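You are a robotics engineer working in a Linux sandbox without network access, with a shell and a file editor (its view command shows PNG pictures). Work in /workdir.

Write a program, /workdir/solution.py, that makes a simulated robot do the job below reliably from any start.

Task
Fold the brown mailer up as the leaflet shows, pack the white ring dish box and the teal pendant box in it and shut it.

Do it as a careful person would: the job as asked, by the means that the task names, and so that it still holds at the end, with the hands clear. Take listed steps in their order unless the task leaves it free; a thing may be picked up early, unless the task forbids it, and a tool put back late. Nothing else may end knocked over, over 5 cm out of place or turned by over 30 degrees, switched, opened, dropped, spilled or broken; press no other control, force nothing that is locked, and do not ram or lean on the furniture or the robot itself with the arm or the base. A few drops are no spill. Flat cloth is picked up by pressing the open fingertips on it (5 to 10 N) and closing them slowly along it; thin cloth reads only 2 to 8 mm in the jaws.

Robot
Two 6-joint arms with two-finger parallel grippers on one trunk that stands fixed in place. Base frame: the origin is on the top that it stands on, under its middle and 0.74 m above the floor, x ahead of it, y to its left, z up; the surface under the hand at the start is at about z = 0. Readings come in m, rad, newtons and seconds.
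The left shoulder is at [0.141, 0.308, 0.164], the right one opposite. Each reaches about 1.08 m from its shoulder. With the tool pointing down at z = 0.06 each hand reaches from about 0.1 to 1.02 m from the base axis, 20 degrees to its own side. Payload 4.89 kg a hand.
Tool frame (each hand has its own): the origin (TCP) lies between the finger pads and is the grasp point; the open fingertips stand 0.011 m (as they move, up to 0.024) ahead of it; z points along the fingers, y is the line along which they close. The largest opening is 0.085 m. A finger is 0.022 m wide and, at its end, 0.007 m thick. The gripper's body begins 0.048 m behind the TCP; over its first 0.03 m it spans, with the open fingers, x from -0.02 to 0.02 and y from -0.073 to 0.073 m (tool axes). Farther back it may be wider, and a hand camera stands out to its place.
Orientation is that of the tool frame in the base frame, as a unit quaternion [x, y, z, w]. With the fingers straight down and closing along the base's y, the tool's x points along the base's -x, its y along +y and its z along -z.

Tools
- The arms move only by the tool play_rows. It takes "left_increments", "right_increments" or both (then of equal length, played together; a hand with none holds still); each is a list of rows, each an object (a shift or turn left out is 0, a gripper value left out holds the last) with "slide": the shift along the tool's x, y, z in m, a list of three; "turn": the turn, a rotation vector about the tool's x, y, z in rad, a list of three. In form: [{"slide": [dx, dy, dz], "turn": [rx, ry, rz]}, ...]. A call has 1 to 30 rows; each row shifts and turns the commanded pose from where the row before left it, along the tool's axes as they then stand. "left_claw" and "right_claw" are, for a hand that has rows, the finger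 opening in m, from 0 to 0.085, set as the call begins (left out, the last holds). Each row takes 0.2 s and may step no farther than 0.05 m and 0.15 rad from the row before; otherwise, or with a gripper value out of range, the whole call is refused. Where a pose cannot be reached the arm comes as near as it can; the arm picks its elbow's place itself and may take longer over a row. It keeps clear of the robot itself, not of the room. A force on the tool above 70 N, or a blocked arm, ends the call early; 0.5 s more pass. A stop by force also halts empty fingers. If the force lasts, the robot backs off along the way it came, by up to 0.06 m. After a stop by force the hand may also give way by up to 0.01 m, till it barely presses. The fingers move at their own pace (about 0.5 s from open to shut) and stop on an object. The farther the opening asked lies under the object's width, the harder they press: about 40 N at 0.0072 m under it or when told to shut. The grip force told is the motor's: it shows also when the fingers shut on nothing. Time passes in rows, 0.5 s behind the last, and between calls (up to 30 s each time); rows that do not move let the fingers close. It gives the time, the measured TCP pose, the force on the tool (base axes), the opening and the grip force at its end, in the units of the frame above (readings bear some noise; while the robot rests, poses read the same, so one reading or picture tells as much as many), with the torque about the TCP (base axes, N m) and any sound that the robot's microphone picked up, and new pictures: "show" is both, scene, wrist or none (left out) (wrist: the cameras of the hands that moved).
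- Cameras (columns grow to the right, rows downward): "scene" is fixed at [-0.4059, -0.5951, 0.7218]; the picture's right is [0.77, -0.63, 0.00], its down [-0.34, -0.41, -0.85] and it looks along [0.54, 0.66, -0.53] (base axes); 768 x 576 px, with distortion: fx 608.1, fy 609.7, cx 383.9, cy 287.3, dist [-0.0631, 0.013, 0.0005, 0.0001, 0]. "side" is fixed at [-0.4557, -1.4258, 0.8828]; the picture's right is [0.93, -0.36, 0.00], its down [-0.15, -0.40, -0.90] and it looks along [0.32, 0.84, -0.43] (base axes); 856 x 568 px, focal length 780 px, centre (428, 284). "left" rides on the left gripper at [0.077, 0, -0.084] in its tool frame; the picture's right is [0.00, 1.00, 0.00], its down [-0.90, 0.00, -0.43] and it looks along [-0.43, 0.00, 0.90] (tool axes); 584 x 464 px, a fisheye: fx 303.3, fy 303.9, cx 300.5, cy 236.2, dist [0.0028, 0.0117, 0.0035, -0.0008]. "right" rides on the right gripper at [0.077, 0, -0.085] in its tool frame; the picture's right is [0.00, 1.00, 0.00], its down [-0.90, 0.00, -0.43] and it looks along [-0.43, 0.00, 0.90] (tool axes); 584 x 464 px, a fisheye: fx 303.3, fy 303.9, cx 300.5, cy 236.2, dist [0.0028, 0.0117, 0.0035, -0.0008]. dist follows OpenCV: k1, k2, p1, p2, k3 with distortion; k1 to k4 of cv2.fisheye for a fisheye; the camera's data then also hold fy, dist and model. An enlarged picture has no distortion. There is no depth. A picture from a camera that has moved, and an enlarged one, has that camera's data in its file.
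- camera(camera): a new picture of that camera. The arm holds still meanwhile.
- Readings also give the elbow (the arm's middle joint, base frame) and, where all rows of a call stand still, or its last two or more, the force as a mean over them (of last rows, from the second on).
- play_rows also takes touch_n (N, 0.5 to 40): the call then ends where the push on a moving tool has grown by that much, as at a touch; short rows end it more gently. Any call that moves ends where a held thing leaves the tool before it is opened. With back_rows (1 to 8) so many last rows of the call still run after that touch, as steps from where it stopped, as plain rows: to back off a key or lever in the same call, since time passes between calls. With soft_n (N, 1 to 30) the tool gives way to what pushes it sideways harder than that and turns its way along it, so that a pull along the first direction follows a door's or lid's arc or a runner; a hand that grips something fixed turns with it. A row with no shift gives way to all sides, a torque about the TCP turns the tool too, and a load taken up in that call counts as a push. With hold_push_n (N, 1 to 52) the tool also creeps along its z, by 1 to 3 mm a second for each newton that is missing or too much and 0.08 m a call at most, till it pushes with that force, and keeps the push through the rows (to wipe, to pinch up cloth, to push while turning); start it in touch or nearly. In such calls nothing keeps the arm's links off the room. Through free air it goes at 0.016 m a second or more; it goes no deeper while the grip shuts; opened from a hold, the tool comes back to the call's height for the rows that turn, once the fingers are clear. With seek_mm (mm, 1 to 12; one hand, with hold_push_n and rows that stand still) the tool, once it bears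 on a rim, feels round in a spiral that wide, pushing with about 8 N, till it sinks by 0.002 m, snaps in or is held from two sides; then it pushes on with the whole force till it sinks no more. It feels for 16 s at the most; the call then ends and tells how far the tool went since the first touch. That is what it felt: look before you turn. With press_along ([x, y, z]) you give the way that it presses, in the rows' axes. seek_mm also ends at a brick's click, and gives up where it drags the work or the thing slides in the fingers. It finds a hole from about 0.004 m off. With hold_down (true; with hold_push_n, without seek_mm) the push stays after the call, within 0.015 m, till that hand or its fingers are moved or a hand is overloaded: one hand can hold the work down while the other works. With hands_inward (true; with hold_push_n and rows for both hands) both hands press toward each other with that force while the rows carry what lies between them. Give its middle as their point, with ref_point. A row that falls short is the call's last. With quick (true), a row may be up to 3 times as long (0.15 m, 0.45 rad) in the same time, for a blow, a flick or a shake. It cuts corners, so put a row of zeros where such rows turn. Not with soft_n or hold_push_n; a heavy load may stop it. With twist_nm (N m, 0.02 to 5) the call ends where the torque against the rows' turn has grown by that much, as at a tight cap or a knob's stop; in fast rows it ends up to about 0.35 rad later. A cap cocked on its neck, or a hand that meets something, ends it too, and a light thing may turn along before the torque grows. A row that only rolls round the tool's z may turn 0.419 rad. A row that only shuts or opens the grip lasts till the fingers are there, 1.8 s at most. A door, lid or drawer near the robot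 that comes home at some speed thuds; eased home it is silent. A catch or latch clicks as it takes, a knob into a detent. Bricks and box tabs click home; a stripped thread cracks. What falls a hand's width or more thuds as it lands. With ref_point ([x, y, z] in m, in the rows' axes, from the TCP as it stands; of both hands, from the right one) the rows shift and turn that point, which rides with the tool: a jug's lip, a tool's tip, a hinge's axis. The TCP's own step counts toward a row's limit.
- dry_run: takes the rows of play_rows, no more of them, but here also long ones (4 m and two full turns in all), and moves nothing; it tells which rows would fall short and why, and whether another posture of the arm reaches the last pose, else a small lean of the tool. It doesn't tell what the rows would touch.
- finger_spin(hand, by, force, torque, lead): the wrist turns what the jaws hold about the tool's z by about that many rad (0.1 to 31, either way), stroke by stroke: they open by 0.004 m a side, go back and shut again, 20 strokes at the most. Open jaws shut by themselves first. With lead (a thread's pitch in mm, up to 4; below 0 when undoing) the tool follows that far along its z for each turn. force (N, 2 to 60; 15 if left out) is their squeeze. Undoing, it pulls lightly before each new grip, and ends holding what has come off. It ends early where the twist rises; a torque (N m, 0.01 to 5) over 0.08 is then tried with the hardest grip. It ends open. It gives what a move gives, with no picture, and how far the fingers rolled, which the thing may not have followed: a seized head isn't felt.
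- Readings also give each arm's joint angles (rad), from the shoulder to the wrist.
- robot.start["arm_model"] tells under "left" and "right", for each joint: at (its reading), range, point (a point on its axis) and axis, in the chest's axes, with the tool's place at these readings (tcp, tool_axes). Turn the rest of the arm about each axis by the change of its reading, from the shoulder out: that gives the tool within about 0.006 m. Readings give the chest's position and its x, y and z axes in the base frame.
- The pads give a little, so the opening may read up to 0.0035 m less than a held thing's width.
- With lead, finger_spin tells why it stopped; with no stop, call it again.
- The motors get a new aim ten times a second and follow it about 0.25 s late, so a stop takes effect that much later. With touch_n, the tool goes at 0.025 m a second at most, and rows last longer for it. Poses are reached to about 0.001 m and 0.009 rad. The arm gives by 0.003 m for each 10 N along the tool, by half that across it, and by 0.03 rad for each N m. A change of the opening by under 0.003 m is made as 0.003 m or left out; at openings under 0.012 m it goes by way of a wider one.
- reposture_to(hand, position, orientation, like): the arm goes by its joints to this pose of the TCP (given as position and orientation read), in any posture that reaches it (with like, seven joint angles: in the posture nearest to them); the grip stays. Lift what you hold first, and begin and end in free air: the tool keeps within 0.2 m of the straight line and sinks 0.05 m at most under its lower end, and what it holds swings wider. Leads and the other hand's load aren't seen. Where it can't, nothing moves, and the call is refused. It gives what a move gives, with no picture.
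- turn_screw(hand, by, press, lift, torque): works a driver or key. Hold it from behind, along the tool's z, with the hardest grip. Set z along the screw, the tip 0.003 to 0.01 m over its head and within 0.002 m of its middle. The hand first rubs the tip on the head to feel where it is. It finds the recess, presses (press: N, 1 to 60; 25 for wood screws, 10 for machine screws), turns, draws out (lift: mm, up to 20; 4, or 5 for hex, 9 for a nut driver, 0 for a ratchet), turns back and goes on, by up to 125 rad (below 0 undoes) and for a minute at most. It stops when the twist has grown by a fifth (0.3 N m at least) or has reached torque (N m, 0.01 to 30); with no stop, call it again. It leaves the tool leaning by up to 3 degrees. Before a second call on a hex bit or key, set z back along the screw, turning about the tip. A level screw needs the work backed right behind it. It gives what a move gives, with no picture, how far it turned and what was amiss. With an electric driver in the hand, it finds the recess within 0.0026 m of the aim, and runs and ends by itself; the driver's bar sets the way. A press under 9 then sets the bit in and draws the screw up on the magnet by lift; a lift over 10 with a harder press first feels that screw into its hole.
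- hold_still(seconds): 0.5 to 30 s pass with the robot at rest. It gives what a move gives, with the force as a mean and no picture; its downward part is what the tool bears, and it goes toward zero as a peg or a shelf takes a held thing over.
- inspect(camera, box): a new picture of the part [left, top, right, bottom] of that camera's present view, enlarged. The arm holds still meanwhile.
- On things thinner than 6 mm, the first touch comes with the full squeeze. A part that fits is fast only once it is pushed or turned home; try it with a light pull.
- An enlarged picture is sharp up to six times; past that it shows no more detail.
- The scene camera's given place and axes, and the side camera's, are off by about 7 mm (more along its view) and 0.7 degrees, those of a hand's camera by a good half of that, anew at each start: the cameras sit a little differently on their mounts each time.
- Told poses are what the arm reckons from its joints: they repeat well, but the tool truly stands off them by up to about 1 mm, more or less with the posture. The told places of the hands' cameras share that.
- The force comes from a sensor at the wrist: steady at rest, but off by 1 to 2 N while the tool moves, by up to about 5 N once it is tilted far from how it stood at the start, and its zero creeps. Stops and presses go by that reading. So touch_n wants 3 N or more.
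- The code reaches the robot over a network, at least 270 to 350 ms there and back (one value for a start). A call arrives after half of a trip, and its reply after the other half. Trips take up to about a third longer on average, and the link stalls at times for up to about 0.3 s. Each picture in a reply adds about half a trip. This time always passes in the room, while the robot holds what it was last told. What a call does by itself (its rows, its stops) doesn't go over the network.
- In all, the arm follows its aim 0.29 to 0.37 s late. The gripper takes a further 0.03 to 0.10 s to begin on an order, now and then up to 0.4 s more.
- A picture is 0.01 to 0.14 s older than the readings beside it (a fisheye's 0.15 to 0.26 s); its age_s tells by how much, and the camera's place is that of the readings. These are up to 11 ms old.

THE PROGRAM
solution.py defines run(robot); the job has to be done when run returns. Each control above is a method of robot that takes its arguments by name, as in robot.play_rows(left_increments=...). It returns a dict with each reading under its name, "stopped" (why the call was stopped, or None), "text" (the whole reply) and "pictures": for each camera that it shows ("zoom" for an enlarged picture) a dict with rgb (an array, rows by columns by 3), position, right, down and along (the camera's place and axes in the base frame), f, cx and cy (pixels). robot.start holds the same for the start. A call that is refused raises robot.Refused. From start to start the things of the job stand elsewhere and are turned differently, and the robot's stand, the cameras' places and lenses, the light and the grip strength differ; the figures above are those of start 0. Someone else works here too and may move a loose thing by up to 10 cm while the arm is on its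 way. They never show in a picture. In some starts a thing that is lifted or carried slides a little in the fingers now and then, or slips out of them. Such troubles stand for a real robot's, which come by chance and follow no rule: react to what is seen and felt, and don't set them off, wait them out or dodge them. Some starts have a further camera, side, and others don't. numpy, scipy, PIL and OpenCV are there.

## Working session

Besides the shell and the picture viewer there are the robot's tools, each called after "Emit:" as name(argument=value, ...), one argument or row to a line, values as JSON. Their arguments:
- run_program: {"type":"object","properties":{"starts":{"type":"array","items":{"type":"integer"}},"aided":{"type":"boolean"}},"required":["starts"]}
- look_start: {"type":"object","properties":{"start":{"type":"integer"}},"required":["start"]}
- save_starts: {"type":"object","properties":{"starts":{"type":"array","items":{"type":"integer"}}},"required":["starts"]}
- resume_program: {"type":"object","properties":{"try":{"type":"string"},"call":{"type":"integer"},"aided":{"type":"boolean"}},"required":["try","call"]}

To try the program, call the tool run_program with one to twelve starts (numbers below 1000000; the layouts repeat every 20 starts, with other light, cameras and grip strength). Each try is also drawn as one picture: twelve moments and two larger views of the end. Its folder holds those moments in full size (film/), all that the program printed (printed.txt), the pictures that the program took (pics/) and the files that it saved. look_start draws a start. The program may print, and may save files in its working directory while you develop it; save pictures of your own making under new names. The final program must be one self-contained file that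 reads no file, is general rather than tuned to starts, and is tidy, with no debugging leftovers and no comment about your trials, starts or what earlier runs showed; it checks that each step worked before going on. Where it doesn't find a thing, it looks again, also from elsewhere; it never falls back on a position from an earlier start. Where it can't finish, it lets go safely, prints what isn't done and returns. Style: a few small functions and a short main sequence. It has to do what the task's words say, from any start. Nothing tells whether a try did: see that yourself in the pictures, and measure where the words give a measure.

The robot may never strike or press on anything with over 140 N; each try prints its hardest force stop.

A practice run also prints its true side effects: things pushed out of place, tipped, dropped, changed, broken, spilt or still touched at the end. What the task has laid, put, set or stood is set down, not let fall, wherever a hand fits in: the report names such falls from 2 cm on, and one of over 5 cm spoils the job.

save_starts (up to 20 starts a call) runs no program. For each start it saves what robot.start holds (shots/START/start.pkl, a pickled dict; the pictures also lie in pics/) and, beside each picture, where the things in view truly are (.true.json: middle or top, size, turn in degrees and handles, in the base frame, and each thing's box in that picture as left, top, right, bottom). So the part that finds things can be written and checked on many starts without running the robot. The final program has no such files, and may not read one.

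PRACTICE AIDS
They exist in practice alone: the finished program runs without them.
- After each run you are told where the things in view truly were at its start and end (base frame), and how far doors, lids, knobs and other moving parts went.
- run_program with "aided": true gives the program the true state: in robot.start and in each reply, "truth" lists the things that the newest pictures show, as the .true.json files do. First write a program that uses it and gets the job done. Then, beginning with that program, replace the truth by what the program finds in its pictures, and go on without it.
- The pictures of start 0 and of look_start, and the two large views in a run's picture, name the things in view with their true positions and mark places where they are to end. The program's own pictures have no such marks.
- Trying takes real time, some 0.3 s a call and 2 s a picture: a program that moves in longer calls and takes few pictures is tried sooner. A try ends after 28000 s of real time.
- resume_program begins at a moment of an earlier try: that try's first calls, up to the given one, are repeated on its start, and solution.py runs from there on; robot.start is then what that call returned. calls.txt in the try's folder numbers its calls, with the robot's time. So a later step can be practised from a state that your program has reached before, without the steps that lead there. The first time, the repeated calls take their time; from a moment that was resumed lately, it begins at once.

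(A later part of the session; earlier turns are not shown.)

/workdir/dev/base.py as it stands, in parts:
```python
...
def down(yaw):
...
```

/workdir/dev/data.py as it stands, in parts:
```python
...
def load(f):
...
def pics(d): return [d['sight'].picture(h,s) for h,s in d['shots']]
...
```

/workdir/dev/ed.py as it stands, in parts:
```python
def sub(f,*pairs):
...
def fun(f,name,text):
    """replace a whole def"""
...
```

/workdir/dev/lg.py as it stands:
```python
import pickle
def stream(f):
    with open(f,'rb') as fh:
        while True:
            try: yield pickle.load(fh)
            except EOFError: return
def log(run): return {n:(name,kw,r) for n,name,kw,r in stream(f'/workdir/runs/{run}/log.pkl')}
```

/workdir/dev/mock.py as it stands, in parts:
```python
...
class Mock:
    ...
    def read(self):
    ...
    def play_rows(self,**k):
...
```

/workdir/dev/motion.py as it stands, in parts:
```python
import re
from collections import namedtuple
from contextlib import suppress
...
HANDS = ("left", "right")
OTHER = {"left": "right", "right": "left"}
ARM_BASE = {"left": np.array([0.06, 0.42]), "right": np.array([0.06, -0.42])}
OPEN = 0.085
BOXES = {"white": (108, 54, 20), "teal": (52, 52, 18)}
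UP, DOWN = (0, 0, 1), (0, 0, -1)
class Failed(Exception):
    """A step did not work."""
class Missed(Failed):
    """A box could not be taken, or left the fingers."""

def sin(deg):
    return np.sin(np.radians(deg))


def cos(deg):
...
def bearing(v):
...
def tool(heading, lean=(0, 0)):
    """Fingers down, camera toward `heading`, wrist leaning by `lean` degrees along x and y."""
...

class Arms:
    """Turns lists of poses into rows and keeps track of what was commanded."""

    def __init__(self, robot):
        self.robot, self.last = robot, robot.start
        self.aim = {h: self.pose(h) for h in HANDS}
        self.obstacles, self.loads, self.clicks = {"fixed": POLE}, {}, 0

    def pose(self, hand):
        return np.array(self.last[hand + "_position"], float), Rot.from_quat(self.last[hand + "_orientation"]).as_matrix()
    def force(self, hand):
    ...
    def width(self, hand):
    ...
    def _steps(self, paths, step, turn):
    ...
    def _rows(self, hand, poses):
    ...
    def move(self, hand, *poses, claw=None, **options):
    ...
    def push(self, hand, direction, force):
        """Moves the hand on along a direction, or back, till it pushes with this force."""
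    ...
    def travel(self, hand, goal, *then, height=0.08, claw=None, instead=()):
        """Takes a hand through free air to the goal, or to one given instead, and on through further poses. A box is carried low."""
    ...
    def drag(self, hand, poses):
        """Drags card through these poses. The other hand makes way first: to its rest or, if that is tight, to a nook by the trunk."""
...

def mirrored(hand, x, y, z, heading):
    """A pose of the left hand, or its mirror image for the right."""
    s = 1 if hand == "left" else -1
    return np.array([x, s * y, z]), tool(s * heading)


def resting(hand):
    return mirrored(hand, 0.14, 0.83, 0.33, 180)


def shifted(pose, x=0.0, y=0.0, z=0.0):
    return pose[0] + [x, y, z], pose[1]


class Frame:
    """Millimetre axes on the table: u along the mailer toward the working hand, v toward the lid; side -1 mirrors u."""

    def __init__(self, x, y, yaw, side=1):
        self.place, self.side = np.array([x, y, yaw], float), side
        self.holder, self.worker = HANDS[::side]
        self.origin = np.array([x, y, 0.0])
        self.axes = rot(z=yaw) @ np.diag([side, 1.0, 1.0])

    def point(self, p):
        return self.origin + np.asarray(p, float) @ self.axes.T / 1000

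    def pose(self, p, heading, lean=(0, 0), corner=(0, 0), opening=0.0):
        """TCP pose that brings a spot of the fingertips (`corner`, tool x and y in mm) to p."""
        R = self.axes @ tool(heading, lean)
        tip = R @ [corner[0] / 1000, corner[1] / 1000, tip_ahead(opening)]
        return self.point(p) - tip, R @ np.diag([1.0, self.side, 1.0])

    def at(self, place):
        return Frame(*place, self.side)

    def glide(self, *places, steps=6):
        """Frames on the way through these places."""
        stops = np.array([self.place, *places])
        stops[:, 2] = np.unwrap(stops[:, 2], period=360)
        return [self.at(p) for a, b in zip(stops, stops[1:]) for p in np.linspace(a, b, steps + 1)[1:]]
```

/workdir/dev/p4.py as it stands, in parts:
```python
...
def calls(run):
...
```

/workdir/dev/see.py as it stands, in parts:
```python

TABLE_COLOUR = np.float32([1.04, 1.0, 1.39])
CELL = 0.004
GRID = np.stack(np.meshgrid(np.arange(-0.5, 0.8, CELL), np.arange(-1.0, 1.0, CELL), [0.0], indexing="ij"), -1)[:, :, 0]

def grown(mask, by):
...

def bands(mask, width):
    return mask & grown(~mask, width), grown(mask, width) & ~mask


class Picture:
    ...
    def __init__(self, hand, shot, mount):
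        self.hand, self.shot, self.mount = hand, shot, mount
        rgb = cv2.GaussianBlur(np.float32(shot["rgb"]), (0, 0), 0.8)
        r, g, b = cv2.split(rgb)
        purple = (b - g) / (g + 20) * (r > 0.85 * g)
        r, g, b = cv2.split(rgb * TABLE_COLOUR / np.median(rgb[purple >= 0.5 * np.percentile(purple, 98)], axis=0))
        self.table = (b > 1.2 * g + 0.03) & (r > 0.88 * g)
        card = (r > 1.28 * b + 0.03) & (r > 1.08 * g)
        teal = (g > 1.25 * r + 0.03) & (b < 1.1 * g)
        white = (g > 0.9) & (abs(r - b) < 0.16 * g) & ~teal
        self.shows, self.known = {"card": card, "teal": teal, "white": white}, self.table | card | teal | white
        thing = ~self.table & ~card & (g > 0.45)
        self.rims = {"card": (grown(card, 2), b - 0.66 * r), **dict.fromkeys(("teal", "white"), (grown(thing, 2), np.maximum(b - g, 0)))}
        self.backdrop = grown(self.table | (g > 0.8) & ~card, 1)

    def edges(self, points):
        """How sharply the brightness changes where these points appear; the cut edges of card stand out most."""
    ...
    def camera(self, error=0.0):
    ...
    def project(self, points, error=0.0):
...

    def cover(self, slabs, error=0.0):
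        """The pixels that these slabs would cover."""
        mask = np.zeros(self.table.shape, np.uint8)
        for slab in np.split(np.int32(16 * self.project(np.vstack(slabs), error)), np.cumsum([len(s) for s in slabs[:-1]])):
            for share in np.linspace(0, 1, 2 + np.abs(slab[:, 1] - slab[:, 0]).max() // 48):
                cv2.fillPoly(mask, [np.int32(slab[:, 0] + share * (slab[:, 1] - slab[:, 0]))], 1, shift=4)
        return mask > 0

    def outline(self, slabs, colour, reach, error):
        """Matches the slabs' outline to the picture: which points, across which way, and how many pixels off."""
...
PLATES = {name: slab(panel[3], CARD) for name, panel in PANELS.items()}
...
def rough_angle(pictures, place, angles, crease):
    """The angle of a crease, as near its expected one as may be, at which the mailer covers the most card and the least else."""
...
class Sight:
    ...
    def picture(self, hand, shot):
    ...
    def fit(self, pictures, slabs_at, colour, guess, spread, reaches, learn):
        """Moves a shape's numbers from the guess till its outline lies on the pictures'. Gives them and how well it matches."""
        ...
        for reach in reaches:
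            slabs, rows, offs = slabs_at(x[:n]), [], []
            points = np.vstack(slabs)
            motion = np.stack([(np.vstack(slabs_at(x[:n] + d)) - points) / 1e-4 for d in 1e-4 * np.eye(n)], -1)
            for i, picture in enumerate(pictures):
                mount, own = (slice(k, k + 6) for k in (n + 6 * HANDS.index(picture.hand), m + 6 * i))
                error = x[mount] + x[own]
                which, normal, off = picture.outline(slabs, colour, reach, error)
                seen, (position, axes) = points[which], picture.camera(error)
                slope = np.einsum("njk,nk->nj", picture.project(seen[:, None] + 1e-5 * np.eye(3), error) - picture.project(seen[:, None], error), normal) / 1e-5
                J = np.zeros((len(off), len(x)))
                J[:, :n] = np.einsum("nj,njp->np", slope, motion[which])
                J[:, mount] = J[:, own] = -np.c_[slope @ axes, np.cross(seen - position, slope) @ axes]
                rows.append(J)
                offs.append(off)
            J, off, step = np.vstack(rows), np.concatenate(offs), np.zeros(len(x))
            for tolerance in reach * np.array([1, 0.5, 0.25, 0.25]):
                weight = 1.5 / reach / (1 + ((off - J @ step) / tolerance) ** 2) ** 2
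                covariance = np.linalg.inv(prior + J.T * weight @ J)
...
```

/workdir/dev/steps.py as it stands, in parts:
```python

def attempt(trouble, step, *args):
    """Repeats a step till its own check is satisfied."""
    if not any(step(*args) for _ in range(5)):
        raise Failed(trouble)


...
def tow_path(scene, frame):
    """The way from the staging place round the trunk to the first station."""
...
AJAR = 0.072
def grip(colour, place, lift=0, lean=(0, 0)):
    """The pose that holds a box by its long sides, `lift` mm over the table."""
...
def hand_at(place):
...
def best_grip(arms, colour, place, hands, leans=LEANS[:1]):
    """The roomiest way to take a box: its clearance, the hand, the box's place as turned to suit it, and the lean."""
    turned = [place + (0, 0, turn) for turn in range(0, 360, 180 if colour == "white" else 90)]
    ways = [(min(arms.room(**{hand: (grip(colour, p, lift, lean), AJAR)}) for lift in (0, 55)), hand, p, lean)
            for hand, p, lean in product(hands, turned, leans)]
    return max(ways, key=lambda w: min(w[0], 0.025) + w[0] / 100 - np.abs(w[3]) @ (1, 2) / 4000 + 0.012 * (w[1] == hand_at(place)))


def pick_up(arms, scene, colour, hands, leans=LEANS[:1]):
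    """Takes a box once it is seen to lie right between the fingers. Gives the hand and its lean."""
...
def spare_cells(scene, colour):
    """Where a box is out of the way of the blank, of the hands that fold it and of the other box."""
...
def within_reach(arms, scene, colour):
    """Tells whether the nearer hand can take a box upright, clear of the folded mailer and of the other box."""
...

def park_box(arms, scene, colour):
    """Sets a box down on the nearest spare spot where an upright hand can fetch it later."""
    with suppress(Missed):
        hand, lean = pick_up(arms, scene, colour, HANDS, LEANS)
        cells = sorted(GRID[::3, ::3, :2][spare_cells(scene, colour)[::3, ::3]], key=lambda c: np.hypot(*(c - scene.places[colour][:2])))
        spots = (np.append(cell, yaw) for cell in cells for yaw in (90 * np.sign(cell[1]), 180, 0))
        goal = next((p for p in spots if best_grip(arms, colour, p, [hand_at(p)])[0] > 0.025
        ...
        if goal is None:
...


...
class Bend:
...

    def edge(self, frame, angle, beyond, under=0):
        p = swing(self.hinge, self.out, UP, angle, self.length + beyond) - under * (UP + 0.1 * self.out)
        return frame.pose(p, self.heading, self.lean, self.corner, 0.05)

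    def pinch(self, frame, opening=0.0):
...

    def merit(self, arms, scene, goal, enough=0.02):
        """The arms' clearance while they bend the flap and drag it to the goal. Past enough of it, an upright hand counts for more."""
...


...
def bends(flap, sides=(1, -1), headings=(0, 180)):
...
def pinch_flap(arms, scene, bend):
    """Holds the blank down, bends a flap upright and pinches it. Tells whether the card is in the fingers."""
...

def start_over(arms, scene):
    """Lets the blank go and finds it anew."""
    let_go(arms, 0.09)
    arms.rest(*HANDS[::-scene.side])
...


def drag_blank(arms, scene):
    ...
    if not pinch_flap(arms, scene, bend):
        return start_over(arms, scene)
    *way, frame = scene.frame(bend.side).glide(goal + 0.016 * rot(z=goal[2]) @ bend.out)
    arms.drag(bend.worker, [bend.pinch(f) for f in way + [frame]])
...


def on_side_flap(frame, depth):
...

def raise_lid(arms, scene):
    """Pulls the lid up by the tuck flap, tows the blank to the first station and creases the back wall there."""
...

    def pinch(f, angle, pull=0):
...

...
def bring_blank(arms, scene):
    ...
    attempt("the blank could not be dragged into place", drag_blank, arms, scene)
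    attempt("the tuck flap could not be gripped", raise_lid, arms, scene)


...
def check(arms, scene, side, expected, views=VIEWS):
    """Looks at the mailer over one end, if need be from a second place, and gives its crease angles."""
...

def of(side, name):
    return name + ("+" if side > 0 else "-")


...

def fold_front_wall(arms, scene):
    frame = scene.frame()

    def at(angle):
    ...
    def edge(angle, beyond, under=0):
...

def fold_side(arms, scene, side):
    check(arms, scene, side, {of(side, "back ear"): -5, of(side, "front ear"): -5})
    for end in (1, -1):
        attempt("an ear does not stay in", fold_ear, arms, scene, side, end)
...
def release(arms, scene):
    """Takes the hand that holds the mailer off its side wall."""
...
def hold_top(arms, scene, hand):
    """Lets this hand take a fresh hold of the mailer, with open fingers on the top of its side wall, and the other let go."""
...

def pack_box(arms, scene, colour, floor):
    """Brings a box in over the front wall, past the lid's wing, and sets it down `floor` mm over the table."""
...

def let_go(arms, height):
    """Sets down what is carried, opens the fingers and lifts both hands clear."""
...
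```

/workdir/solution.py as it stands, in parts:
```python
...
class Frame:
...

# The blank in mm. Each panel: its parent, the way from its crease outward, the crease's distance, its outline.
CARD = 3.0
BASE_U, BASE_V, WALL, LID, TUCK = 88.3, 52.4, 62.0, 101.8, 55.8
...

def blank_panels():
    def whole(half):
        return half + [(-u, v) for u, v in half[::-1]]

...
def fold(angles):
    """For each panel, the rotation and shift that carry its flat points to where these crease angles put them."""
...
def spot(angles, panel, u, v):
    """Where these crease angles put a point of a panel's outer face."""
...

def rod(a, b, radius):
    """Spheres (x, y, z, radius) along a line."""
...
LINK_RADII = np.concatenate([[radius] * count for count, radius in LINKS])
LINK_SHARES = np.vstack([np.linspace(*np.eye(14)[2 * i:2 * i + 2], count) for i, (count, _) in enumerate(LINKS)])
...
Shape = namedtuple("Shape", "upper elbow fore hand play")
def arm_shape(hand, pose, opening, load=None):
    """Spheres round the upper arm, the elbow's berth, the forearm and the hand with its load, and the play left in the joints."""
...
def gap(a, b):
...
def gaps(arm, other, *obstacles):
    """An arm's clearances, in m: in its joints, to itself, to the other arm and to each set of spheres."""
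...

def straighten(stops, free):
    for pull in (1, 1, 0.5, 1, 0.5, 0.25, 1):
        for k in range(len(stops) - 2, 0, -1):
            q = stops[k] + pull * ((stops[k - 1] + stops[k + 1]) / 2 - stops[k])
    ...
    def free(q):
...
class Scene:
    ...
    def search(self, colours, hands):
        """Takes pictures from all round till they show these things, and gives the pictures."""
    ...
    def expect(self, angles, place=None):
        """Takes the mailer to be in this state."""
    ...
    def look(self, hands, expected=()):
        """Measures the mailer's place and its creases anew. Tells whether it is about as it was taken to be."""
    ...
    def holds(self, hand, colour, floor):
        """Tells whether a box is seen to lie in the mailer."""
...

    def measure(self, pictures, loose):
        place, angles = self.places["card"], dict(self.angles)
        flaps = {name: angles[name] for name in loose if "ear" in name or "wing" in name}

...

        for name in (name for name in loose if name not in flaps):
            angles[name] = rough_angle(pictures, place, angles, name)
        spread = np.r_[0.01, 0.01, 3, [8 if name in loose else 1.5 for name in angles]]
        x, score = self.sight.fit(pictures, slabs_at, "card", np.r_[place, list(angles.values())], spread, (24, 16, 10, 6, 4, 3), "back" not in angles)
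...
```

```bash
cd /workdir; mkdir -p dev/good051; cp dev/{motion,card,room,see,scene,steps}.py dev/good051/; cat dev/m2.py; ./mk -f; awk 'length>128 {print FILENAME":"FNR": "$0}' dev/{motion,card,room,see,scene,steps}.py
```

```text
"""Smoke test of solution.py: survey pictures replayed, later pictures drawn from what the program believes."""
from data import *
import runpy, tempfile
s=int(sys.argv[1]); os.makedirs('/workdir/tmp/smoke',exist_ok=True); os.chdir('/workdir/tmp/smoke'); os.system('rm -f *')
G=runpy.run_path('/workdir/solution.py')
G['run'].__globals__['flap_angle']=lambda p,pl,a,n:a[n]
real=[load(f) for f in sorted(glob.glob(f'/workdir/runs/041_start{s}/pics/0*t.png')) if '000_' not in f]
class R(Mock):
    k=0; held=None
    def read(self):
        import traceback
        r=Mock.read(self); names=[f.name for f in traceback.extract_stack()]
        for h in HANDS:
            f=sys._getframe()
            while f and f.f_code.co_name!='lift_edge': f=f.f_back
            if f: r[h+'_contact_force']=22*f.f_locals['out']
            elif 'push' in names: r[h+'_contact_force']=[0,0,45]
            if self.w[h]==0: r[h+'_grip_width']=.009 if 'roll_side' in names else .003
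            if abs(self.w[h]-.045)<.0015: r[h+'_grip_width']=self.w[h]+.008; self.held=('white' if self.w[h]>.045 else 'teal',*self.P[h])
        return r
    def camera(self,camera):
        self.k+=1; r=self.read(); sc=self.scene
        if self.k<=len(real): r['pictures']={camera:real[self.k-1]}; return r
        if not hasattr(self,'box'): self.box={c:(sc.places[c],0) for c in BOXES}
        if self.held:
            c,p,Rm=self.held; q=p+Rm[:,2]*tip_ahead(.053); self.box[c]=((q[0],q[1],heading_and_lean(Rm)[0]),1000*q[2]-BOXES[c][2]+11); self.held=None
        p,Rm=self.P[camera]; shot={**real[0],'position':p+Rm@[.077,0,-.0845],'right':Rm[:,1],'down':Rm@[-.9026,0,-.4305],'along':Rm@[-.4305,0,.9026]}
        pic=sc.sight.picture(camera,shot); im=np.full(shot['rgb'].shape,(125,120,167),'uint8')
        im[pic.cover(sc.slabs('card',sc.places['card']))]=(170,135,95)
        for c,col in (('white',(220,220,220)),('teal',(30,120,115))): im[pic.cover(box_slabs(c,*self.box[c]))]=col
        r['pictures']={camera:{**shot,'rgb':im}}; return r
t0=time.time(); m=R({h:resting(h) for h in HANDS},None,verbose=False); G['run'](m); print('t',round(m.t),'pics',m.k,'cpu',round(time.time()-t0))
os.system('grep -A1 "FAILED" notes.txt | cut -c1-300')
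dev/motion.py:101:         Goes on if card brushes off a pad, if a jolt stops a hand that is idle or creeping, or if a pose is missed by only a little."""
dev/motion.py:131:                 self.move(hand, shifted(self.aim[hand], *np.multiply(direction, np.clip(lack / 2600, -0.005, 0.005))), step=0.005)
dev/motion.py:137:         """Takes a hand through free air to the goal, or to one given instead, and on through further poses. A box is carried low."""
dev/motion.py:158:         """Drags card through these poses. The other hand makes way first: to its rest or, if that is tight, to a nook by the trunk."""
dev/motion.py:160:         roomy = all(min(gaps(arm_shape(idle, nook, 0), arm_shape(hand, pose, 0.05), self.obstacles["fixed"])) > 0.01 for pose in poses)
dev/room.py:20:     """Spheres round the upper arm, the elbow's berth, the forearm and the hand with its load, and the play left in the joints."""
dev/room.py:34:     joints = [shoulder - [0, 0, 0.1], shoulder, shoulder, shoulder + 0.16 * aside, shoulder + 0.138 * aside, elbow + 0.138 * aside,
dev/room.py:44:     return Shape(links[:16], links[16:20] + (0, 0, 0, 0.03), links[16:], np.column_stack([p + parts[:, :3] @ R.T, parts[:, 3]]), play)
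dev/room.py:53:     between = [gap(np.vstack([a.upper, a.fore, a.elbow]), np.vstack([b.fore, b.hand])) - 0.022 for a, b in ((arm, other), (other, arm))]
dev/room.py:96:     """A clear way that keeps within these heights between its ends: straight over if possible, else grown at random from both."""
dev/see.py:31:         self.rims = {"card": (grown(card, 2), b - 0.66 * r), **dict.fromkeys(("teal", "white"), (grown(thing, 2), np.maximum(b - g, 0)))}
dev/see.py:36:         fine, coarse = (cv2.GaussianBlur(np.log(np.float32(self.shot["rgb"][..., 0]) + 20), (0, 0), blur) for blur in (0.7, 1.6))
dev/see.py:92:     rim = np.vstack([np.linspace(a, b, int(np.hypot(*(b - a)) / step) + 1, endpoint=False) for a, b in zip(corners, np.roll(corners, -1, 0))])
dev/see.py:129:     """The angle of a crease, as near its expected one as may be, at which the mailer covers the most card and the least else."""
dev/see.py:138:     """The angle, near the expected one if in doubt, at which a flap's rim lies on edges; for flaps that are seen against card."""
dev/see.py:140:     rims = Frame(*place).point([PLATES[flap].mean(1) @ R.T + t for R, t in (fold({**angles, flap: angle})[flap] for angle in trials)])
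dev/see.py:199:                 slope = np.einsum("njk,nk->nj", picture.project(seen[:, None] + 1e-5 * np.eye(3), error) - picture.project(seen[:, None], error), normal) / 1e-5
dev/scene.py:3: SURVEYS = (((0.3, 0.72, 0.36, 110), (0.38, 0.62, 0.36, 180), (0.3, 0.15, 0.36, 180), (0.17, 0.12, 0.36, 60), (0.4, 0.3, 0.36, 60)),
dev/scene.py:40:         place, score = self.sight.fit(pictures, slabs_at, colour, guess, (0.02, 0.02, 8), (16, 10, 6, 4, 3), learn=not self.places)
dev/scene.py:63:         self.leaflet = max((Frame(x, y, yaw + turn) for turn in (0, 180)), key=lambda f: f.axes[:, 1] @ (f.origin - self.frame().origin))
dev/scene.py:68:         face = [(u, v, 258 * t) for u in range(-200, 201, 20) for t in np.linspace(0, 1, 16) for v in (149 * t - 84, 85 - 20 * t)]
dev/scene.py:104:         x, score = self.sight.fit(pictures, slabs_at, "card", np.r_[place, list(angles.values())], spread, (24, 16, 10, 6, 4, 3), "back" not in angles)
dev/steps.py:62:     return max(ways, key=lambda w: min(w[0], 0.025) + w[0] / 100 - np.abs(w[3]) @ (1, 2) / 4000 + 0.012 * (w[1] == hand_at(place)))
dev/steps.py:118:         cells = sorted(GRID[::3, ::3, :2][spare_cells(scene, colour)[::3, ::3]], key=lambda c: np.hypot(*(c - scene.places[colour][:2])))
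dev/steps.py:177:         """The arms' clearance while they bend the flap and drag it to the goal. Past enough of it, an upright hand counts for more."""
dev/steps.py:251:     arms.move(bend.worker, *[bend.pinch(frame)] * 2, *[bend.edge(frame, a, 0, 13) for a in (60, 48, 36)], bend.edge(frame, 36, 0, -35), claw=0.05)
dev/steps.py:270:         return f.pose((bend.hinge[0], BASE_V + reach * cos(angle) + 27 * sin(lean), 28 + reach * sin(angle)), 0, (bend.lean[0], lean))
dev/steps.py:377:             heading, lean = -90, (np.interp(angle, (90, 165), (47, 36)) - 0.4 * (radius - 34), np.interp(angle, (20, 165), (-2, -20)))
dev/steps.py:418:     arms.move(frame.worker, edge(0, into, 1), *[edge(a, into) for a in (*range(2, 27, 2), *range(30, 51, 4), *range(55, 101, 5))])
dev/steps.py:439:     arms.travel(frame.worker, push(30, 20, 0, 10, 40, 70), push(30, 20, 0, 14, 40), push(30, 20, 0, 20, 10), height=0.15, claw=0.04)
```

```bash
cd /workdir/dev; cat > rp.py <<'EOF'
"""Replays a logged run into solution.py and checks that it makes the same calls."""
import sys,glob,json,runpy,time,numpy as np
from PIL import Image
from lg import *
def flat(kw): return {k:np.array([r['slide']+r['turn'] for r in v]) if 'incr' in k else v for k,v in kw.items()}
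class R:
    class Refused(Exception): pass
    def __init__(s,run):
        s.L=log(run); s.n=0; s.pics=[f for f in sorted(glob.glob(f'/workdir/runs/{run}/pics/*t.png')) if '/000_' not in f]; s.worst=0
        st=pickle.load(open(f'/workdir/runs/{run}/stage_survey.pkl','rb'))
        from scipy.spatial.transform import Rotation as Rot
        s.start={k:v for h,(p,M) in st['aim'].items() for k,v in ((h+'_position',p),(h+'_orientation',Rot.from_matrix(M).as_quat()),(h+'_grip_width',.085))}
    def __getattr__(s,name):
        def call(**kw):
            s.n+=1; nm,k0,r=s.L[s.n]; a,b=flat(kw),flat(k0)
            assert nm==name and a.keys()==b.keys(),(s.n,nm,name,a.keys(),b.keys())
            for k in a:
                if isinstance(a[k],str): assert a[k]==b[k]
                else:
                    assert np.shape(a[k])==np.shape(b[k]),(s.n,k,np.shape(a[k]),np.shape(b[k]))
                    s.worst=max(s.worst,np.abs(a[k]-b[k]).max()); assert s.worst<1e-3,(s.n,k,s.worst)
            if name=='camera':
                f=s.pics.pop(0); p={k:(np.array(v) if isinstance(v,list) else v) for k,v in json.load(open(f[:-4]+'.json')).items()}
                r={**r,'pictures':{kw['camera']:{**p,'rgb':np.array(Image.open(f).convert('RGB'))}}}
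            return r
        return call
for run in sys.argv[1:]:
    t0=time.time(); r=R(run); runpy.run_path('/workdir/solution.py')['run'](r); print(run,r.n,'of',len(r.L),'worst',r.worst,'cpu',round(time.time()-t0),flush=True)
EOF
export OMP_NUM_THREADS=1; python rp.py 051_start101 & python rp.py 051_start120; wait
```

```text
051_start120 298 of 298 worst 0 cpu 38
051_start101 318 of 318 worst 0 cpu 40
```

```bash
cd /workdir/dev; python - <<'EOF'
from ed import *
# ---------------- motion
sub('motion','import re\n','''"""Folds a roll-end mailer from its flat blank, packs two boxes in it and shuts it.

One hand holds the card while the other folds, and the hand cameras check each fold against a model of the blank.
Angles are in degrees. Lengths are in m in the base frame and in mm in a thing's own frame. A place is (x, y, yaw),
a pose is (position, rotation matrix).
"""
import re
''',
'''def sin(deg):''','''# Angles and poses

def sin(deg):''',
'''class Arms:
''','''def mirrored(hand, x, y, z, heading):
    """A pose of the left hand, or its mirror image for the right."""
    s = 1 if hand == "left" else -1
    return np.array([x, s * y, z]), tool(s * heading)


def resting(hand):
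    return mirrored(hand, 0.14, 0.83, 0.33, 180)


def shifted(pose, x=0.0, y=0.0, z=0.0):
    return pose[0] + [x, y, z], pose[1]


@@FRAME@@


# Moving the arms

class Arms:
''')
s=open('motion.py').read()
i=s.rindex('\n\ndef mirrored('); tail=s[i:]; s=s[:i]
s=s.replace('@@FRAME@@',tail[tail.index('class Frame'):].rstrip('\n'))
open('motion.py','w').write(s)
fun('motion','go','''
    def _play(self, batch, options):
        """Plays one call. Gives what went amiss, if anything, and where the hands were meant to be."""
        rows = {h + "_increments": list(self._rows(h, [s[h] for s in batch])) for h in batch[0]}
        self.last, wanted = self.robot.play_rows(**rows, **options), dict(self.aim)
        self.clicks += self.last.get("heard", "").count("click")
        trouble = self.last["stopped"] or "".join(f"{k}: {v}" for k, v in self.last.items() if "out of reach" in k)
        self.aim.update({h: self.pose(h) for h in HANDS if self.last["stopped"] or f"{h} hand out of reach" in trouble})
        return trouble, wanted

    def go(self, paths, step=0.045, turn=0.145, **options):
        """Moves the hands together through their lists of poses.

        Goes on if card brushes off a pad, if a jolt stops an idle or creeping hand, or if a pose is only just missed."""
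        steps, halts = list(self._steps(paths, step, turn)), 0
        while steps:
            batch, steps = steps[:30], steps[30:]
            trouble, wanted = self._play(batch, options)
            if any(abs(1000 * self.width(h) - BOXES[colour][1]) > 4.5 for h, colour in self.loads.items()):
                self.loads = {}
                self.go({h: [self.aim[h] if h in paths else wanted[h]] for h in HANDS})
                raise Missed("a box is not in the fingers")
            if trouble:
                row, halts = int(re.search(r"row (\\d+)|$", trouble)[1] or 30), halts + 1
                nearly = float(re.search(r"short by ([\\d.]+) m|$", trouble)[1] or 1) < 0.015
                idle = any(f"({h} hand)" in trouble for h in HANDS if h not in paths)
                creeping = "force" in trouble and step <= CREEP
                if halts > 8 or not (nearly or idle or creeping or "left the tool" in trouble):
                    raise Failed(trouble)
                rest = batch[min(row, len(batch)) - 1 + nearly:] + steps
                steps = list(self._steps({h: [s.get(h, wanted[h]) for s in rest] for h in HANDS}, step, turn))
''')
sub('motion','OPEN = 0.085\n','OPEN, CREEP = 0.085, 0.005\n',
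'''                self.move(hand, shifted(self.aim[hand], *np.multiply(direction, np.clip(lack / 2600, -0.005, 0.005))), step=0.005)''',
'''                further = np.multiply(direction, np.clip(lack / 2600, -CREEP, CREEP))
                self.move(hand, shifted(self.aim[hand], *further), step=CREEP)''',
'''"""Takes a hand through free air to the goal, or to one given instead, and on through further poses. A box is carried low."""''',
'''"""Takes a hand through free air to the goal, or to one given instead, and on through further poses.

        A box is carried as low as may be."""''',
'''"""Drags card through these poses. The other hand makes way first: to its rest or, if that is tight, to a nook by the trunk."""''',
'''"""Drags card through these poses, once the other hand has made way: to its rest, or else to a nook by the trunk."""''',
'''        roomy = all(min(gaps(arm_shape(idle, nook, 0), arm_shape(hand, pose, 0.05), self.obstacles["fixed"])) > 0.01 for pose in poses)
        self.travel(idle, resting(idle), height=0.11, instead=[nook] * roomy)''',
'''        room = np.min([gaps(arm_shape(idle, nook, 0), arm_shape(hand, pose, 0.05), self.obstacles["fixed"]) for pose in poses])
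        self.travel(idle, resting(idle), height=0.11, instead=[nook] if room > 0.01 else [])''')
# ---------------- card
sub('card','''# The blank in mm. Each panel: its parent, the way from its crease outward, the crease's distance, its outline.
''','''# The mailer's blank

''','''def blank_panels():
''','''def blank_panels():
    """For each panel: its parent, the way from its crease outward, the crease's distance from the middle, its outline."""
''')
# ---------------- room
sub('room','def rod(a, b','# Keeping the arms clear of each other and of the room\n\ndef rod(a, b',
'''"""Spheres round the upper arm, the elbow's berth, the forearm and the hand with its load, and the play left in the joints."""''',
'''"""Spheres round the upper arm, the elbow, the forearm and the hand with its load, and the play left in the joints."""''',
'''    joints = [shoulder - [0, 0, 0.1], shoulder, shoulder, shoulder + 0.16 * aside, shoulder + 0.138 * aside, elbow + 0.138 * aside,
              elbow, elbow + 0.147 * aside, elbow, end, end - 0.02 * aside, knee, knee, wrist]
    links = np.column_stack([LINK_SHARES @ joints, LINK_RADII])''',
'''    ends = [(shoulder - [0, 0, 0.1], shoulder), (shoulder, shoulder + 0.16 * aside),
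            (shoulder + 0.138 * aside, elbow + 0.138 * aside), (elbow, elbow + 0.147 * aside),
            (elbow, end), (end - 0.02 * aside, knee), (knee, wrist)]
    links = np.column_stack([LINK_SHARES @ np.vstack(ends), LINK_RADII])''',
'''    return Shape(links[:16], links[16:20] + (0, 0, 0, 0.03), links[16:], np.column_stack([p + parts[:, :3] @ R.T, parts[:, 3]]), play)''',
'''    gripper = np.column_stack([p + parts[:, :3] @ R.T, parts[:, 3]])
    return Shape(links[:16], links[16:20] + (0, 0, 0, 0.03), links[16:], gripper, play)''',
'''    between = [gap(np.vstack([a.upper, a.fore, a.elbow]), np.vstack([b.fore, b.hand])) - 0.022 for a, b in ((arm, other), (other, arm))]''',
'''    between = [gap(np.vstack([a.upper, a.elbow, a.fore]), np.vstack([b.fore, b.hand])) - 0.022
               for a, b in ((arm, other), (other, arm))]''',
'''"""A clear way that keeps within these heights between its ends: straight over if possible, else grown at random from both."""''',
'''"""A clear way that keeps within these heights: straight over if possible, else grown at random from both ends."""''',
'''def straighten(stops, free):
''','''def straighten(stops, free):
    """Drops or eases the corners of a way wherever it stays free."""
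''')
# ---------------- see
sub('see','TABLE_COLOUR =','# Seeing\n\nTABLE_COLOUR =',
'''def bands(mask, width):
''','''def bands(mask, width):
    """The strips just inside and just outside a mask's outline."""
''',
'''        thing = ~self.table & ~card & (g > 0.45)
        self.rims = {"card": (grown(card, 2), b - 0.66 * r), **dict.fromkeys(("teal", "white"), (grown(thing, 2), np.maximum(b - g, 0)))}''',
'''        box_rim = grown(~self.table & ~card & (g > 0.45), 2), np.maximum(b - g, 0)
        self.rims = {"card": (grown(card, 2), b - 0.66 * r), "teal": box_rim, "white": box_rim}''',
'''        fine, coarse = (cv2.GaussianBlur(np.log(np.float32(self.shot["rgb"][..., 0]) + 20), (0, 0), blur) for blur in (0.7, 1.6))''',
'''        brightness = np.log(np.float32(self.shot["rgb"][..., 0]) + 20)
        fine, coarse = (cv2.GaussianBlur(brightness, (0, 0), blur) for blur in (0.7, 1.6))''',
'''    rim = np.vstack([np.linspace(a, b, int(np.hypot(*(b - a)) / step) + 1, endpoint=False) for a, b in zip(corners, np.roll(corners, -1, 0))])''',
'''    sides = zip(corners, np.roll(corners, -1, 0))
    rim = np.vstack([np.linspace(a, b, int(np.hypot(*(b - a)) / step) + 1, endpoint=False) for a, b in sides])''',
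'''"""The angle of a crease, as near its expected one as may be, at which the mailer covers the most card and the least else."""''',
'''"""A crease's angle, near the expected one if in doubt, at which the mailer covers the most card and the least else."""''',
'''"""The angle, near the expected one if in doubt, at which a flap's rim lies on edges; for flaps that are seen against card."""''',
'''"""The angle, near the expected one if in doubt, at which the rim of a flap seen against other card lies on edges."""''',
'''    rims = Frame(*place).point([PLATES[flap].mean(1) @ R.T + t for R, t in (fold({**angles, flap: angle})[flap] for angle in trials)])''',
'''    turned = (fold({**angles, flap: angle})[flap] for angle in trials)
    rims = Frame(*place).point([PLATES[flap].mean(1) @ R.T + t for R, t in turned])''',
'''                seen, (position, axes) = points[which], picture.camera(error)
                slope = np.einsum("njk,nk->nj", picture.project(seen[:, None] + 1e-5 * np.eye(3), error) - picture.project(seen[:, None], error), normal) / 1e-5
''','''                seen, (position, axes) = points[which], picture.camera(error)
                slope = picture.slope(seen, normal, error)
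''',
'''    def cover(self, slabs''','''    def slope(self, points, normals, error):
        """How many pixels each point moves along its normal for a m along the base's axes."""
        moved = self.project(points[:, None] + 1e-5 * np.eye(3), error) - self.project(points[:, None], error)
        return np.einsum("njk,nk->nj", moved, normals) / 1e-5

    def cover(self, slabs''')
s=open('see.py').read().replace('trials','choices'); open('see.py','w').write(s)
# ---------------- scene
sub('scene','''SURVEYS = (((0.3, 0.72, 0.36, 110), (0.38, 0.62, 0.36, 180), (0.3, 0.15, 0.36, 180), (0.17, 0.12, 0.36, 60), (0.4, 0.3, 0.36, 60)),
           ((0.1, 0.8, 0.33, 150), (0.42, 0.5, 0.33, 90), (0.35, 0.0, 0.33, 120), (0.05, 0.13, 0.33, 30)))''',
'''# What is known of the scene

SURVEYS = (
    ((0.3, 0.72, 0.36, 110), (0.38, 0.62, 0.36, 180), (0.3, 0.15, 0.36, 180), (0.17, 0.12, 0.36, 60), (0.4, 0.3, 0.36, 60)),
    ((0.1, 0.8, 0.33, 150), (0.42, 0.5, 0.33, 90), (0.35, 0.0, 0.33, 120), (0.05, 0.13, 0.33, 30)),
)''',
'''        place, score = self.sight.fit(pictures, slabs_at, colour, guess, (0.02, 0.02, 8), (16, 10, 6, 4, 3), learn=not self.places)''',
'''        place, score = self.sight.fit(pictures, slabs_at, colour, guess, (0.02, 0.02, 8), REACHES[1:], learn=not self.places)''',
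'''        self.leaflet = max((Frame(x, y, yaw + turn) for turn in (0, 180)), key=lambda f: f.axes[:, 1] @ (f.origin - self.frame().origin))''',
'''        both_ways = Frame(x, y, yaw), Frame(x, y, yaw + 180)
        self.leaflet = max(both_ways, key=lambda f: f.axes[:, 1] @ (f.origin - self.frame().origin))''',
'''        face = [(u, v, 258 * t) for u in range(-200, 201, 20) for t in np.linspace(0, 1, 16) for v in (149 * t - 84, 85 - 20 * t)]''',
'''        profile = [(v, 258 * t) for t in np.linspace(0, 1, 16) for v in (149 * t - 84, 85 - 20 * t)]
        face = [(u, v, z) for u in range(-200, 201, 20) for v, z in profile]''',
'''    def measure(self, pictures, loose):
''','''    def measure(self, pictures, loose):
        """Fits the mailer to the pictures, with most freedom for the loose creases. Tells whether it matches them."""
''',
'''        for name in (name for name in loose if name not in flaps):
            angles[name] = rough_angle(pictures, place, angles, name)
''','''        for name in loose:
            if name not in flaps:
                angles[name] = rough_angle(pictures, place, angles, name)
        guess = np.r_[place, list(angles.values())]
''',
'''"card", np.r_[place, list(angles.values())], spread, (24, 16, 10, 6, 4, 3), "back" not in angles)''','''"card", guess, spread, REACHES, learn="back" not in angles)''')
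sub('see','CELL = 0.004\n','REACHES = (24, 16, 10, 6, 4, 3)\nCELL = 0.004\n')
# ---------------- steps
sub('steps','def attempt(','# Laying the work out\n\ndef attempt(',
'''    ways = [(min(arms.room(**{hand: (grip(colour, p, lift, lean), AJAR)}) for lift in (0, 55)), hand, p, lean)
            for hand, p, lean in product(hands, turned, leans)]
    return max(ways, key=lambda w: min(w[0], 0.025) + w[0] / 100 - np.abs(w[3]) @ (1, 2) / 4000 + 0.012 * (w[1] == hand_at(place)))''',
'''    ways = [(min(arms.room(**{hand: (grip(colour, p, lift, lean), AJAR)}) for lift in (0, 55)), hand, p, lean)
            for hand, p, lean in product(hands, turned, leans)]
    return max(ways, key=merit)''',
'''    turned = [place + (0, 0, turn)''','''    def merit(way):
        room, hand, _, lean = way
        return min(room, 0.025) + room / 100 - np.abs(lean) @ (1, 2) / 4000 + 0.012 * (hand == hand_at(place))

    turned = [place + (0, 0, turn)''',
'''        cells = sorted(GRID[::3, ::3, :2][spare_cells(scene, colour)[::3, ::3]], key=lambda c: np.hypot(*(c - scene.places[colour][:2])))
        spots = (np.append(cell, yaw) for cell in cells for yaw in (90 * np.sign(cell[1]), 180, 0))
        goal = next((p for p in spots if best_grip(arms, colour, p, [hand_at(p)])[0] > 0.025
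                     and arms.room(**{hand: (grip(colour, p, 30, lean), OPEN)}) > 0.02), None)
        if goal is None:
            raise Failed(f"there is no spare spot for the {colour} box")
''','''        goal = spare_spot(arms, scene, colour, hand, lean)
''',
'''def park_box(arms, scene, colour):
    """Sets a box down on the nearest spare spot where an upright hand can fetch it later."""''',
'''def spare_spot(arms, scene, colour, hand, lean):
    """The nearest place out of the way where this hand can set a box down and an upright hand can fetch it later."""
    cells = GRID[::3, ::3, :2][spare_cells(scene, colour)[::3, ::3]]
    for cell in sorted(cells, key=lambda c: np.hypot(*(c - scene.places[colour][:2]))):
        for place in (np.append(cell, yaw) for yaw in (90 * np.sign(cell[1]), 180, 0)):
            handy = best_grip(arms, colour, place, [hand_at(place)])[0] > 0.025
            if handy and arms.room(**{hand: (grip(colour, place, 30, lean), OPEN)}) > 0.02:
                return place
    raise Failed(f"there is no spare spot for the {colour} box")


def park_box(arms, scene, colour):
    """Sets a box down on a spare spot. Tells whether it is then seen to lie out of the way."""''',
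'''"""The arms' clearance while they bend the flap and drag it to the goal. Past enough of it, an upright hand counts for more."""''',
'''"""The arms' clearance while they bend the flap and drag it to the goal; with enough of it, an upright hand wins."""''',
'''    arms.move(bend.worker, *[bend.pinch(frame)] * 2, *[bend.edge(frame, a, 0, 13) for a in (60, 48, 36)], bend.edge(frame, 36, 0, -35), claw=0.05)''',
'''    easing = [bend.edge(frame, angle, 0, 13) for angle in (60, 48, 36)]
    arms.move(bend.worker, *[bend.pinch(frame)] * 2, *easing, bend.edge(frame, 36, 0, -35), claw=0.05)''',
'''    def merit(self, arms, scene, goal''','''    def pull(self, frame, angle, taut=0):
        """The pinch on the tuck flap when the back wall and the lid stand at this angle."""
        lean, reach = 6 - angle / 8, WALL + LID + taut
        p = self.hinge[0], BASE_V + reach * cos(angle) + 27 * sin(lean), 28 + reach * sin(angle)
        return frame.pose(p, 0, (self.lean[0], lean))

    def merit(self, arms, scene, goal''',
'''    def edge(self, frame, angle, beyond, under=0):
''','''    def edge(self, frame, angle, beyond, under=0):
        """The open hand's outer finger `beyond` mm off the edge of the flap as it stands at this angle."""
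''',
'''            heading, lean = -90, (np.interp(angle, (90, 165), (47, 36)) - 0.4 * (radius - 34), np.interp(angle, (20, 165), (-2, -20)))''',
'''            outward = np.interp(angle, (90, 165), (47, 36)) - 0.4 * (radius - 34)
            heading, lean = -90, (outward, np.interp(angle, (20, 165), (-2, -20)))''',
'''    arms.move(frame.worker, edge(0, into, 1), *[edge(a, into) for a in (*range(2, 27, 2), *range(30, 51, 4), *range(55, 101, 5))])''',
'''    arc = *range(2, 27, 2), *range(30, 51, 4), *range(55, 101, 5)
    arms.move(frame.worker, edge(0, into, 1), *[edge(a, into) for a in arc])''',
'''    arms.travel(frame.worker, push(30, 20, 0, 10, 40, 70), push(30, 20, 0, 14, 40), push(30, 20, 0, 20, 10), height=0.15, claw=0.04)''',
'''    approach = push(30, 20, 0, 10, 40, 70), push(30, 20, 0, 14, 40), push(30, 20, 0, 20, 10)
    arms.travel(frame.worker, *approach, height=0.15, claw=0.04)''',
'''def fold_front_wall(arms, scene):
''','''def fold_front_wall(arms, scene):
    """Pushes the front wall far past upright and holds it, so that it springs back to upright."""
''','''def fold_side(arms, scene, side):
''','''def fold_side(arms, scene, side):
    """Folds one end of the mailer: both ears in, the outer wall up, the inner wall over."""
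''','''def of(side, name):
''','''def of(side, name):
    """The name of a panel at this end of the mailer."""
''')
fun('steps','raise_lid','''
def raise_lid(arms, scene, bend):
    """Pulls the lid up by the pinched tuck flap while the other hand holds the base down."""
    frame = scene.frame()
    arms.travel(bend.holder, frame.pose((0, -20, 110), 180), height=0.1)
    frame = frame.at(frame.place + (np.clip(0.15 - frame.place[0], 0, 0.06), 0, 0))
    hold = partial(press, frame, 40, -20, 180, (0, -5))
    arms.move(bend.worker, bend.pull(frame, 0), step=0.025)
    arms.move(bend.holder, hold(-60), hold(-5))
    arms.move(bend.holder, hold(7), step=0.005)
    arms.move(bend.worker, *[bend.pull(frame, a, a / 30) for a in range(6, 67, 6)], bend.pull(frame, 57))
    arms.move(bend.holder, hold(-70))
    scene.expect({"back": 55, "tuck": 35}, frame.place)


def crease_back_wall(arms, scene, bend, frame):
    """Holds the towed blank down by a side flap, swings the lid past upright and lets it go."""
    arms.travel(bend.holder, on_side_flap(scene.frame(), -90), height=0.12, claw=OPEN)
    if not scene.look([bend.holder], {"base": 14, "back": 29, "lid": 3, "tuck": 46}):
        raise Failed("the blank did not come along to the station")
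    arms.move(bend.holder, on_side_flap(scene.frame(), -15))
    arms.move(bend.holder, on_side_flap(scene.frame(), 12), step=0.005)
    for arc in (range(64, 114, 7), range(104, 57, -9)):
        arms.move(bend.worker, *[bend.pull(frame, a, (a - 50) / 5) for a in arc])
    slack = bend.pull(frame, 58)
    arms.move(bend.worker, slack, slack, shifted(slack, z=0.06), claw=0.04)
    if check(arms, scene, scene.side, {"base": 1, "back": 47, "lid": 6, "tuck": 16})["back"] < 25:
        raise Failed("the back wall took no crease")


def tow_blank(arms, scene):
    """Tows the blank to the first station by its raised lid. Tells whether the tuck flap could be gripped for that."""
    bend = max(bends("tuck", [scene.side], [0]), key=lambda b: b.merit(arms, scene, scene.places["card"]))
    if not pinch_flap(arms, scene, bend):
        start_over(arms, scene)
        return False
    raise_lid(arms, scene, bend)
    way = tow_path(scene, scene.frame())
    arms.drag(bend.worker, [bend.pull(frame, 57) for frame in way])
    scene.expect({}, way[-1].place - (0.026, 0, 0))
    crease_back_wall(arms, scene, bend, way[-1])
    return True
''')
sub('steps','attempt("the tuck flap could not be gripped", raise_lid','attempt("the tuck flap could not be gripped", tow_blank',
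'''        return start_over(arms, scene)
''','''        start_over(arms, scene)
        return False
''')
fun('steps','pack_box','''
def put_in(arms, scene, colour, frame, floor):
    """Brings a box in over the front wall, past the lid's wing, and sets it down `floor` mm over the table."""
    hand = frame.worker

    def at(u, v, lift):
        return grip(colour, (*frame.point((u, v, 0))[:2], bearing(frame.axes[:, 0])), lift)

    with suppress(Missed):
        pick_up(arms, scene, colour, [hand])
        arms.move(hand, shifted(arms.aim[hand], z=0.03))
        arms.travel(hand, at(190, -40, 30), at(150, -62, 80), at(0, -62, 78), at(0, 0, 72), at(0, 0, 40), height=0.052)
        for lift in range(floor + 12, floor - 1, -4):
            if arms.force(hand)[2] < 8:
                arms.move(hand, at(0, 0, lift), step=0.008)
    here, arms.loads = shifted(arms.pose(hand), z=0.002), {}
    arms.move(hand, here, here, claw=BOXES[colour][1] / 1000 + 0.005)
    if np.hypot(*(here[0] - frame.origin)[:2]) < 0.15:
        arms.move(hand, (np.append(here[0][:2], at(0, 0, 65)[0][2]), here[1]), at(0, -62, 68), at(150, -62, 78), step=0.02)


def pack_box(arms, scene, colour, floor):
    """Packs a box with the nearer hand while the other holds the mailer. Tells whether it is seen to lie inside."""
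    if not within_reach(arms, scene, colour):
        release(arms, scene)
        arms.rest(*HANDS)
        attempt(f"the {colour} box cannot be reached", park_box, arms, scene, colour)
    hand = hand_at(scene.places[colour])
    side = 1 if hand == "right" else -1
    hold_top(arms, scene, OTHER[hand])
    check(arms, scene, side, {})
    put_in(arms, scene, colour, scene.frame(side), floor)
    check(arms, scene, side, {"lid": 8})
    if scene.holds(hand, colour, floor):
        scene.places[colour] = scene.places["card"]
        return True
    release(arms, scene)
    arms.rest(*HANDS)
    scene.search([colour], HANDS)
    return False
''')
sub('steps','def let_go(','# The job\n\ndef let_go(')
s=open('steps.py').read().replace('step=0.005','step=CREEP'); open('steps.py','w').write(s)
EOF
cd ..; ./mk -f; awk 'length>128' solution.py; wc -l solution.py; cd dev; export OMP_NUM_THREADS=1; python rp.py 051_start101 051_start124 051_start115 & python rp.py 051_start120 051_start108 051_start117; wait; python -m pyflakes ../solution.py 2>&1 | head
```

```text
1443 solution.py
051_start120 298 of 298 worst 0 cpu 33
051_start101 318 of 318 worst 0 cpu 49
051_start108 285 of 285 worst 4.3021142204224816e-16 cpu 39
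051_start124 306 of 306 worst 3.2526065174565133e-19 cpu 33
051_start117 289 of 289 worst 3.9302328752599536e-19 cpu 34
051_start115 267 of 267 worst 0 cpu 27
python3.13: No module named pyflakes
```

```bash
cd /workdir && wc -l solution.py && ./mk -f && wc -l solution.py && python -c "import ast,sys;ast.parse(open('solution.py').read());print('ok')" && ls
```

```text
1443 solution.py
1443 solution.py
ok
__pycache__
dev
last
mk
nt
pics
runs
shots
solution.py
start0
tile.py
tmp
```

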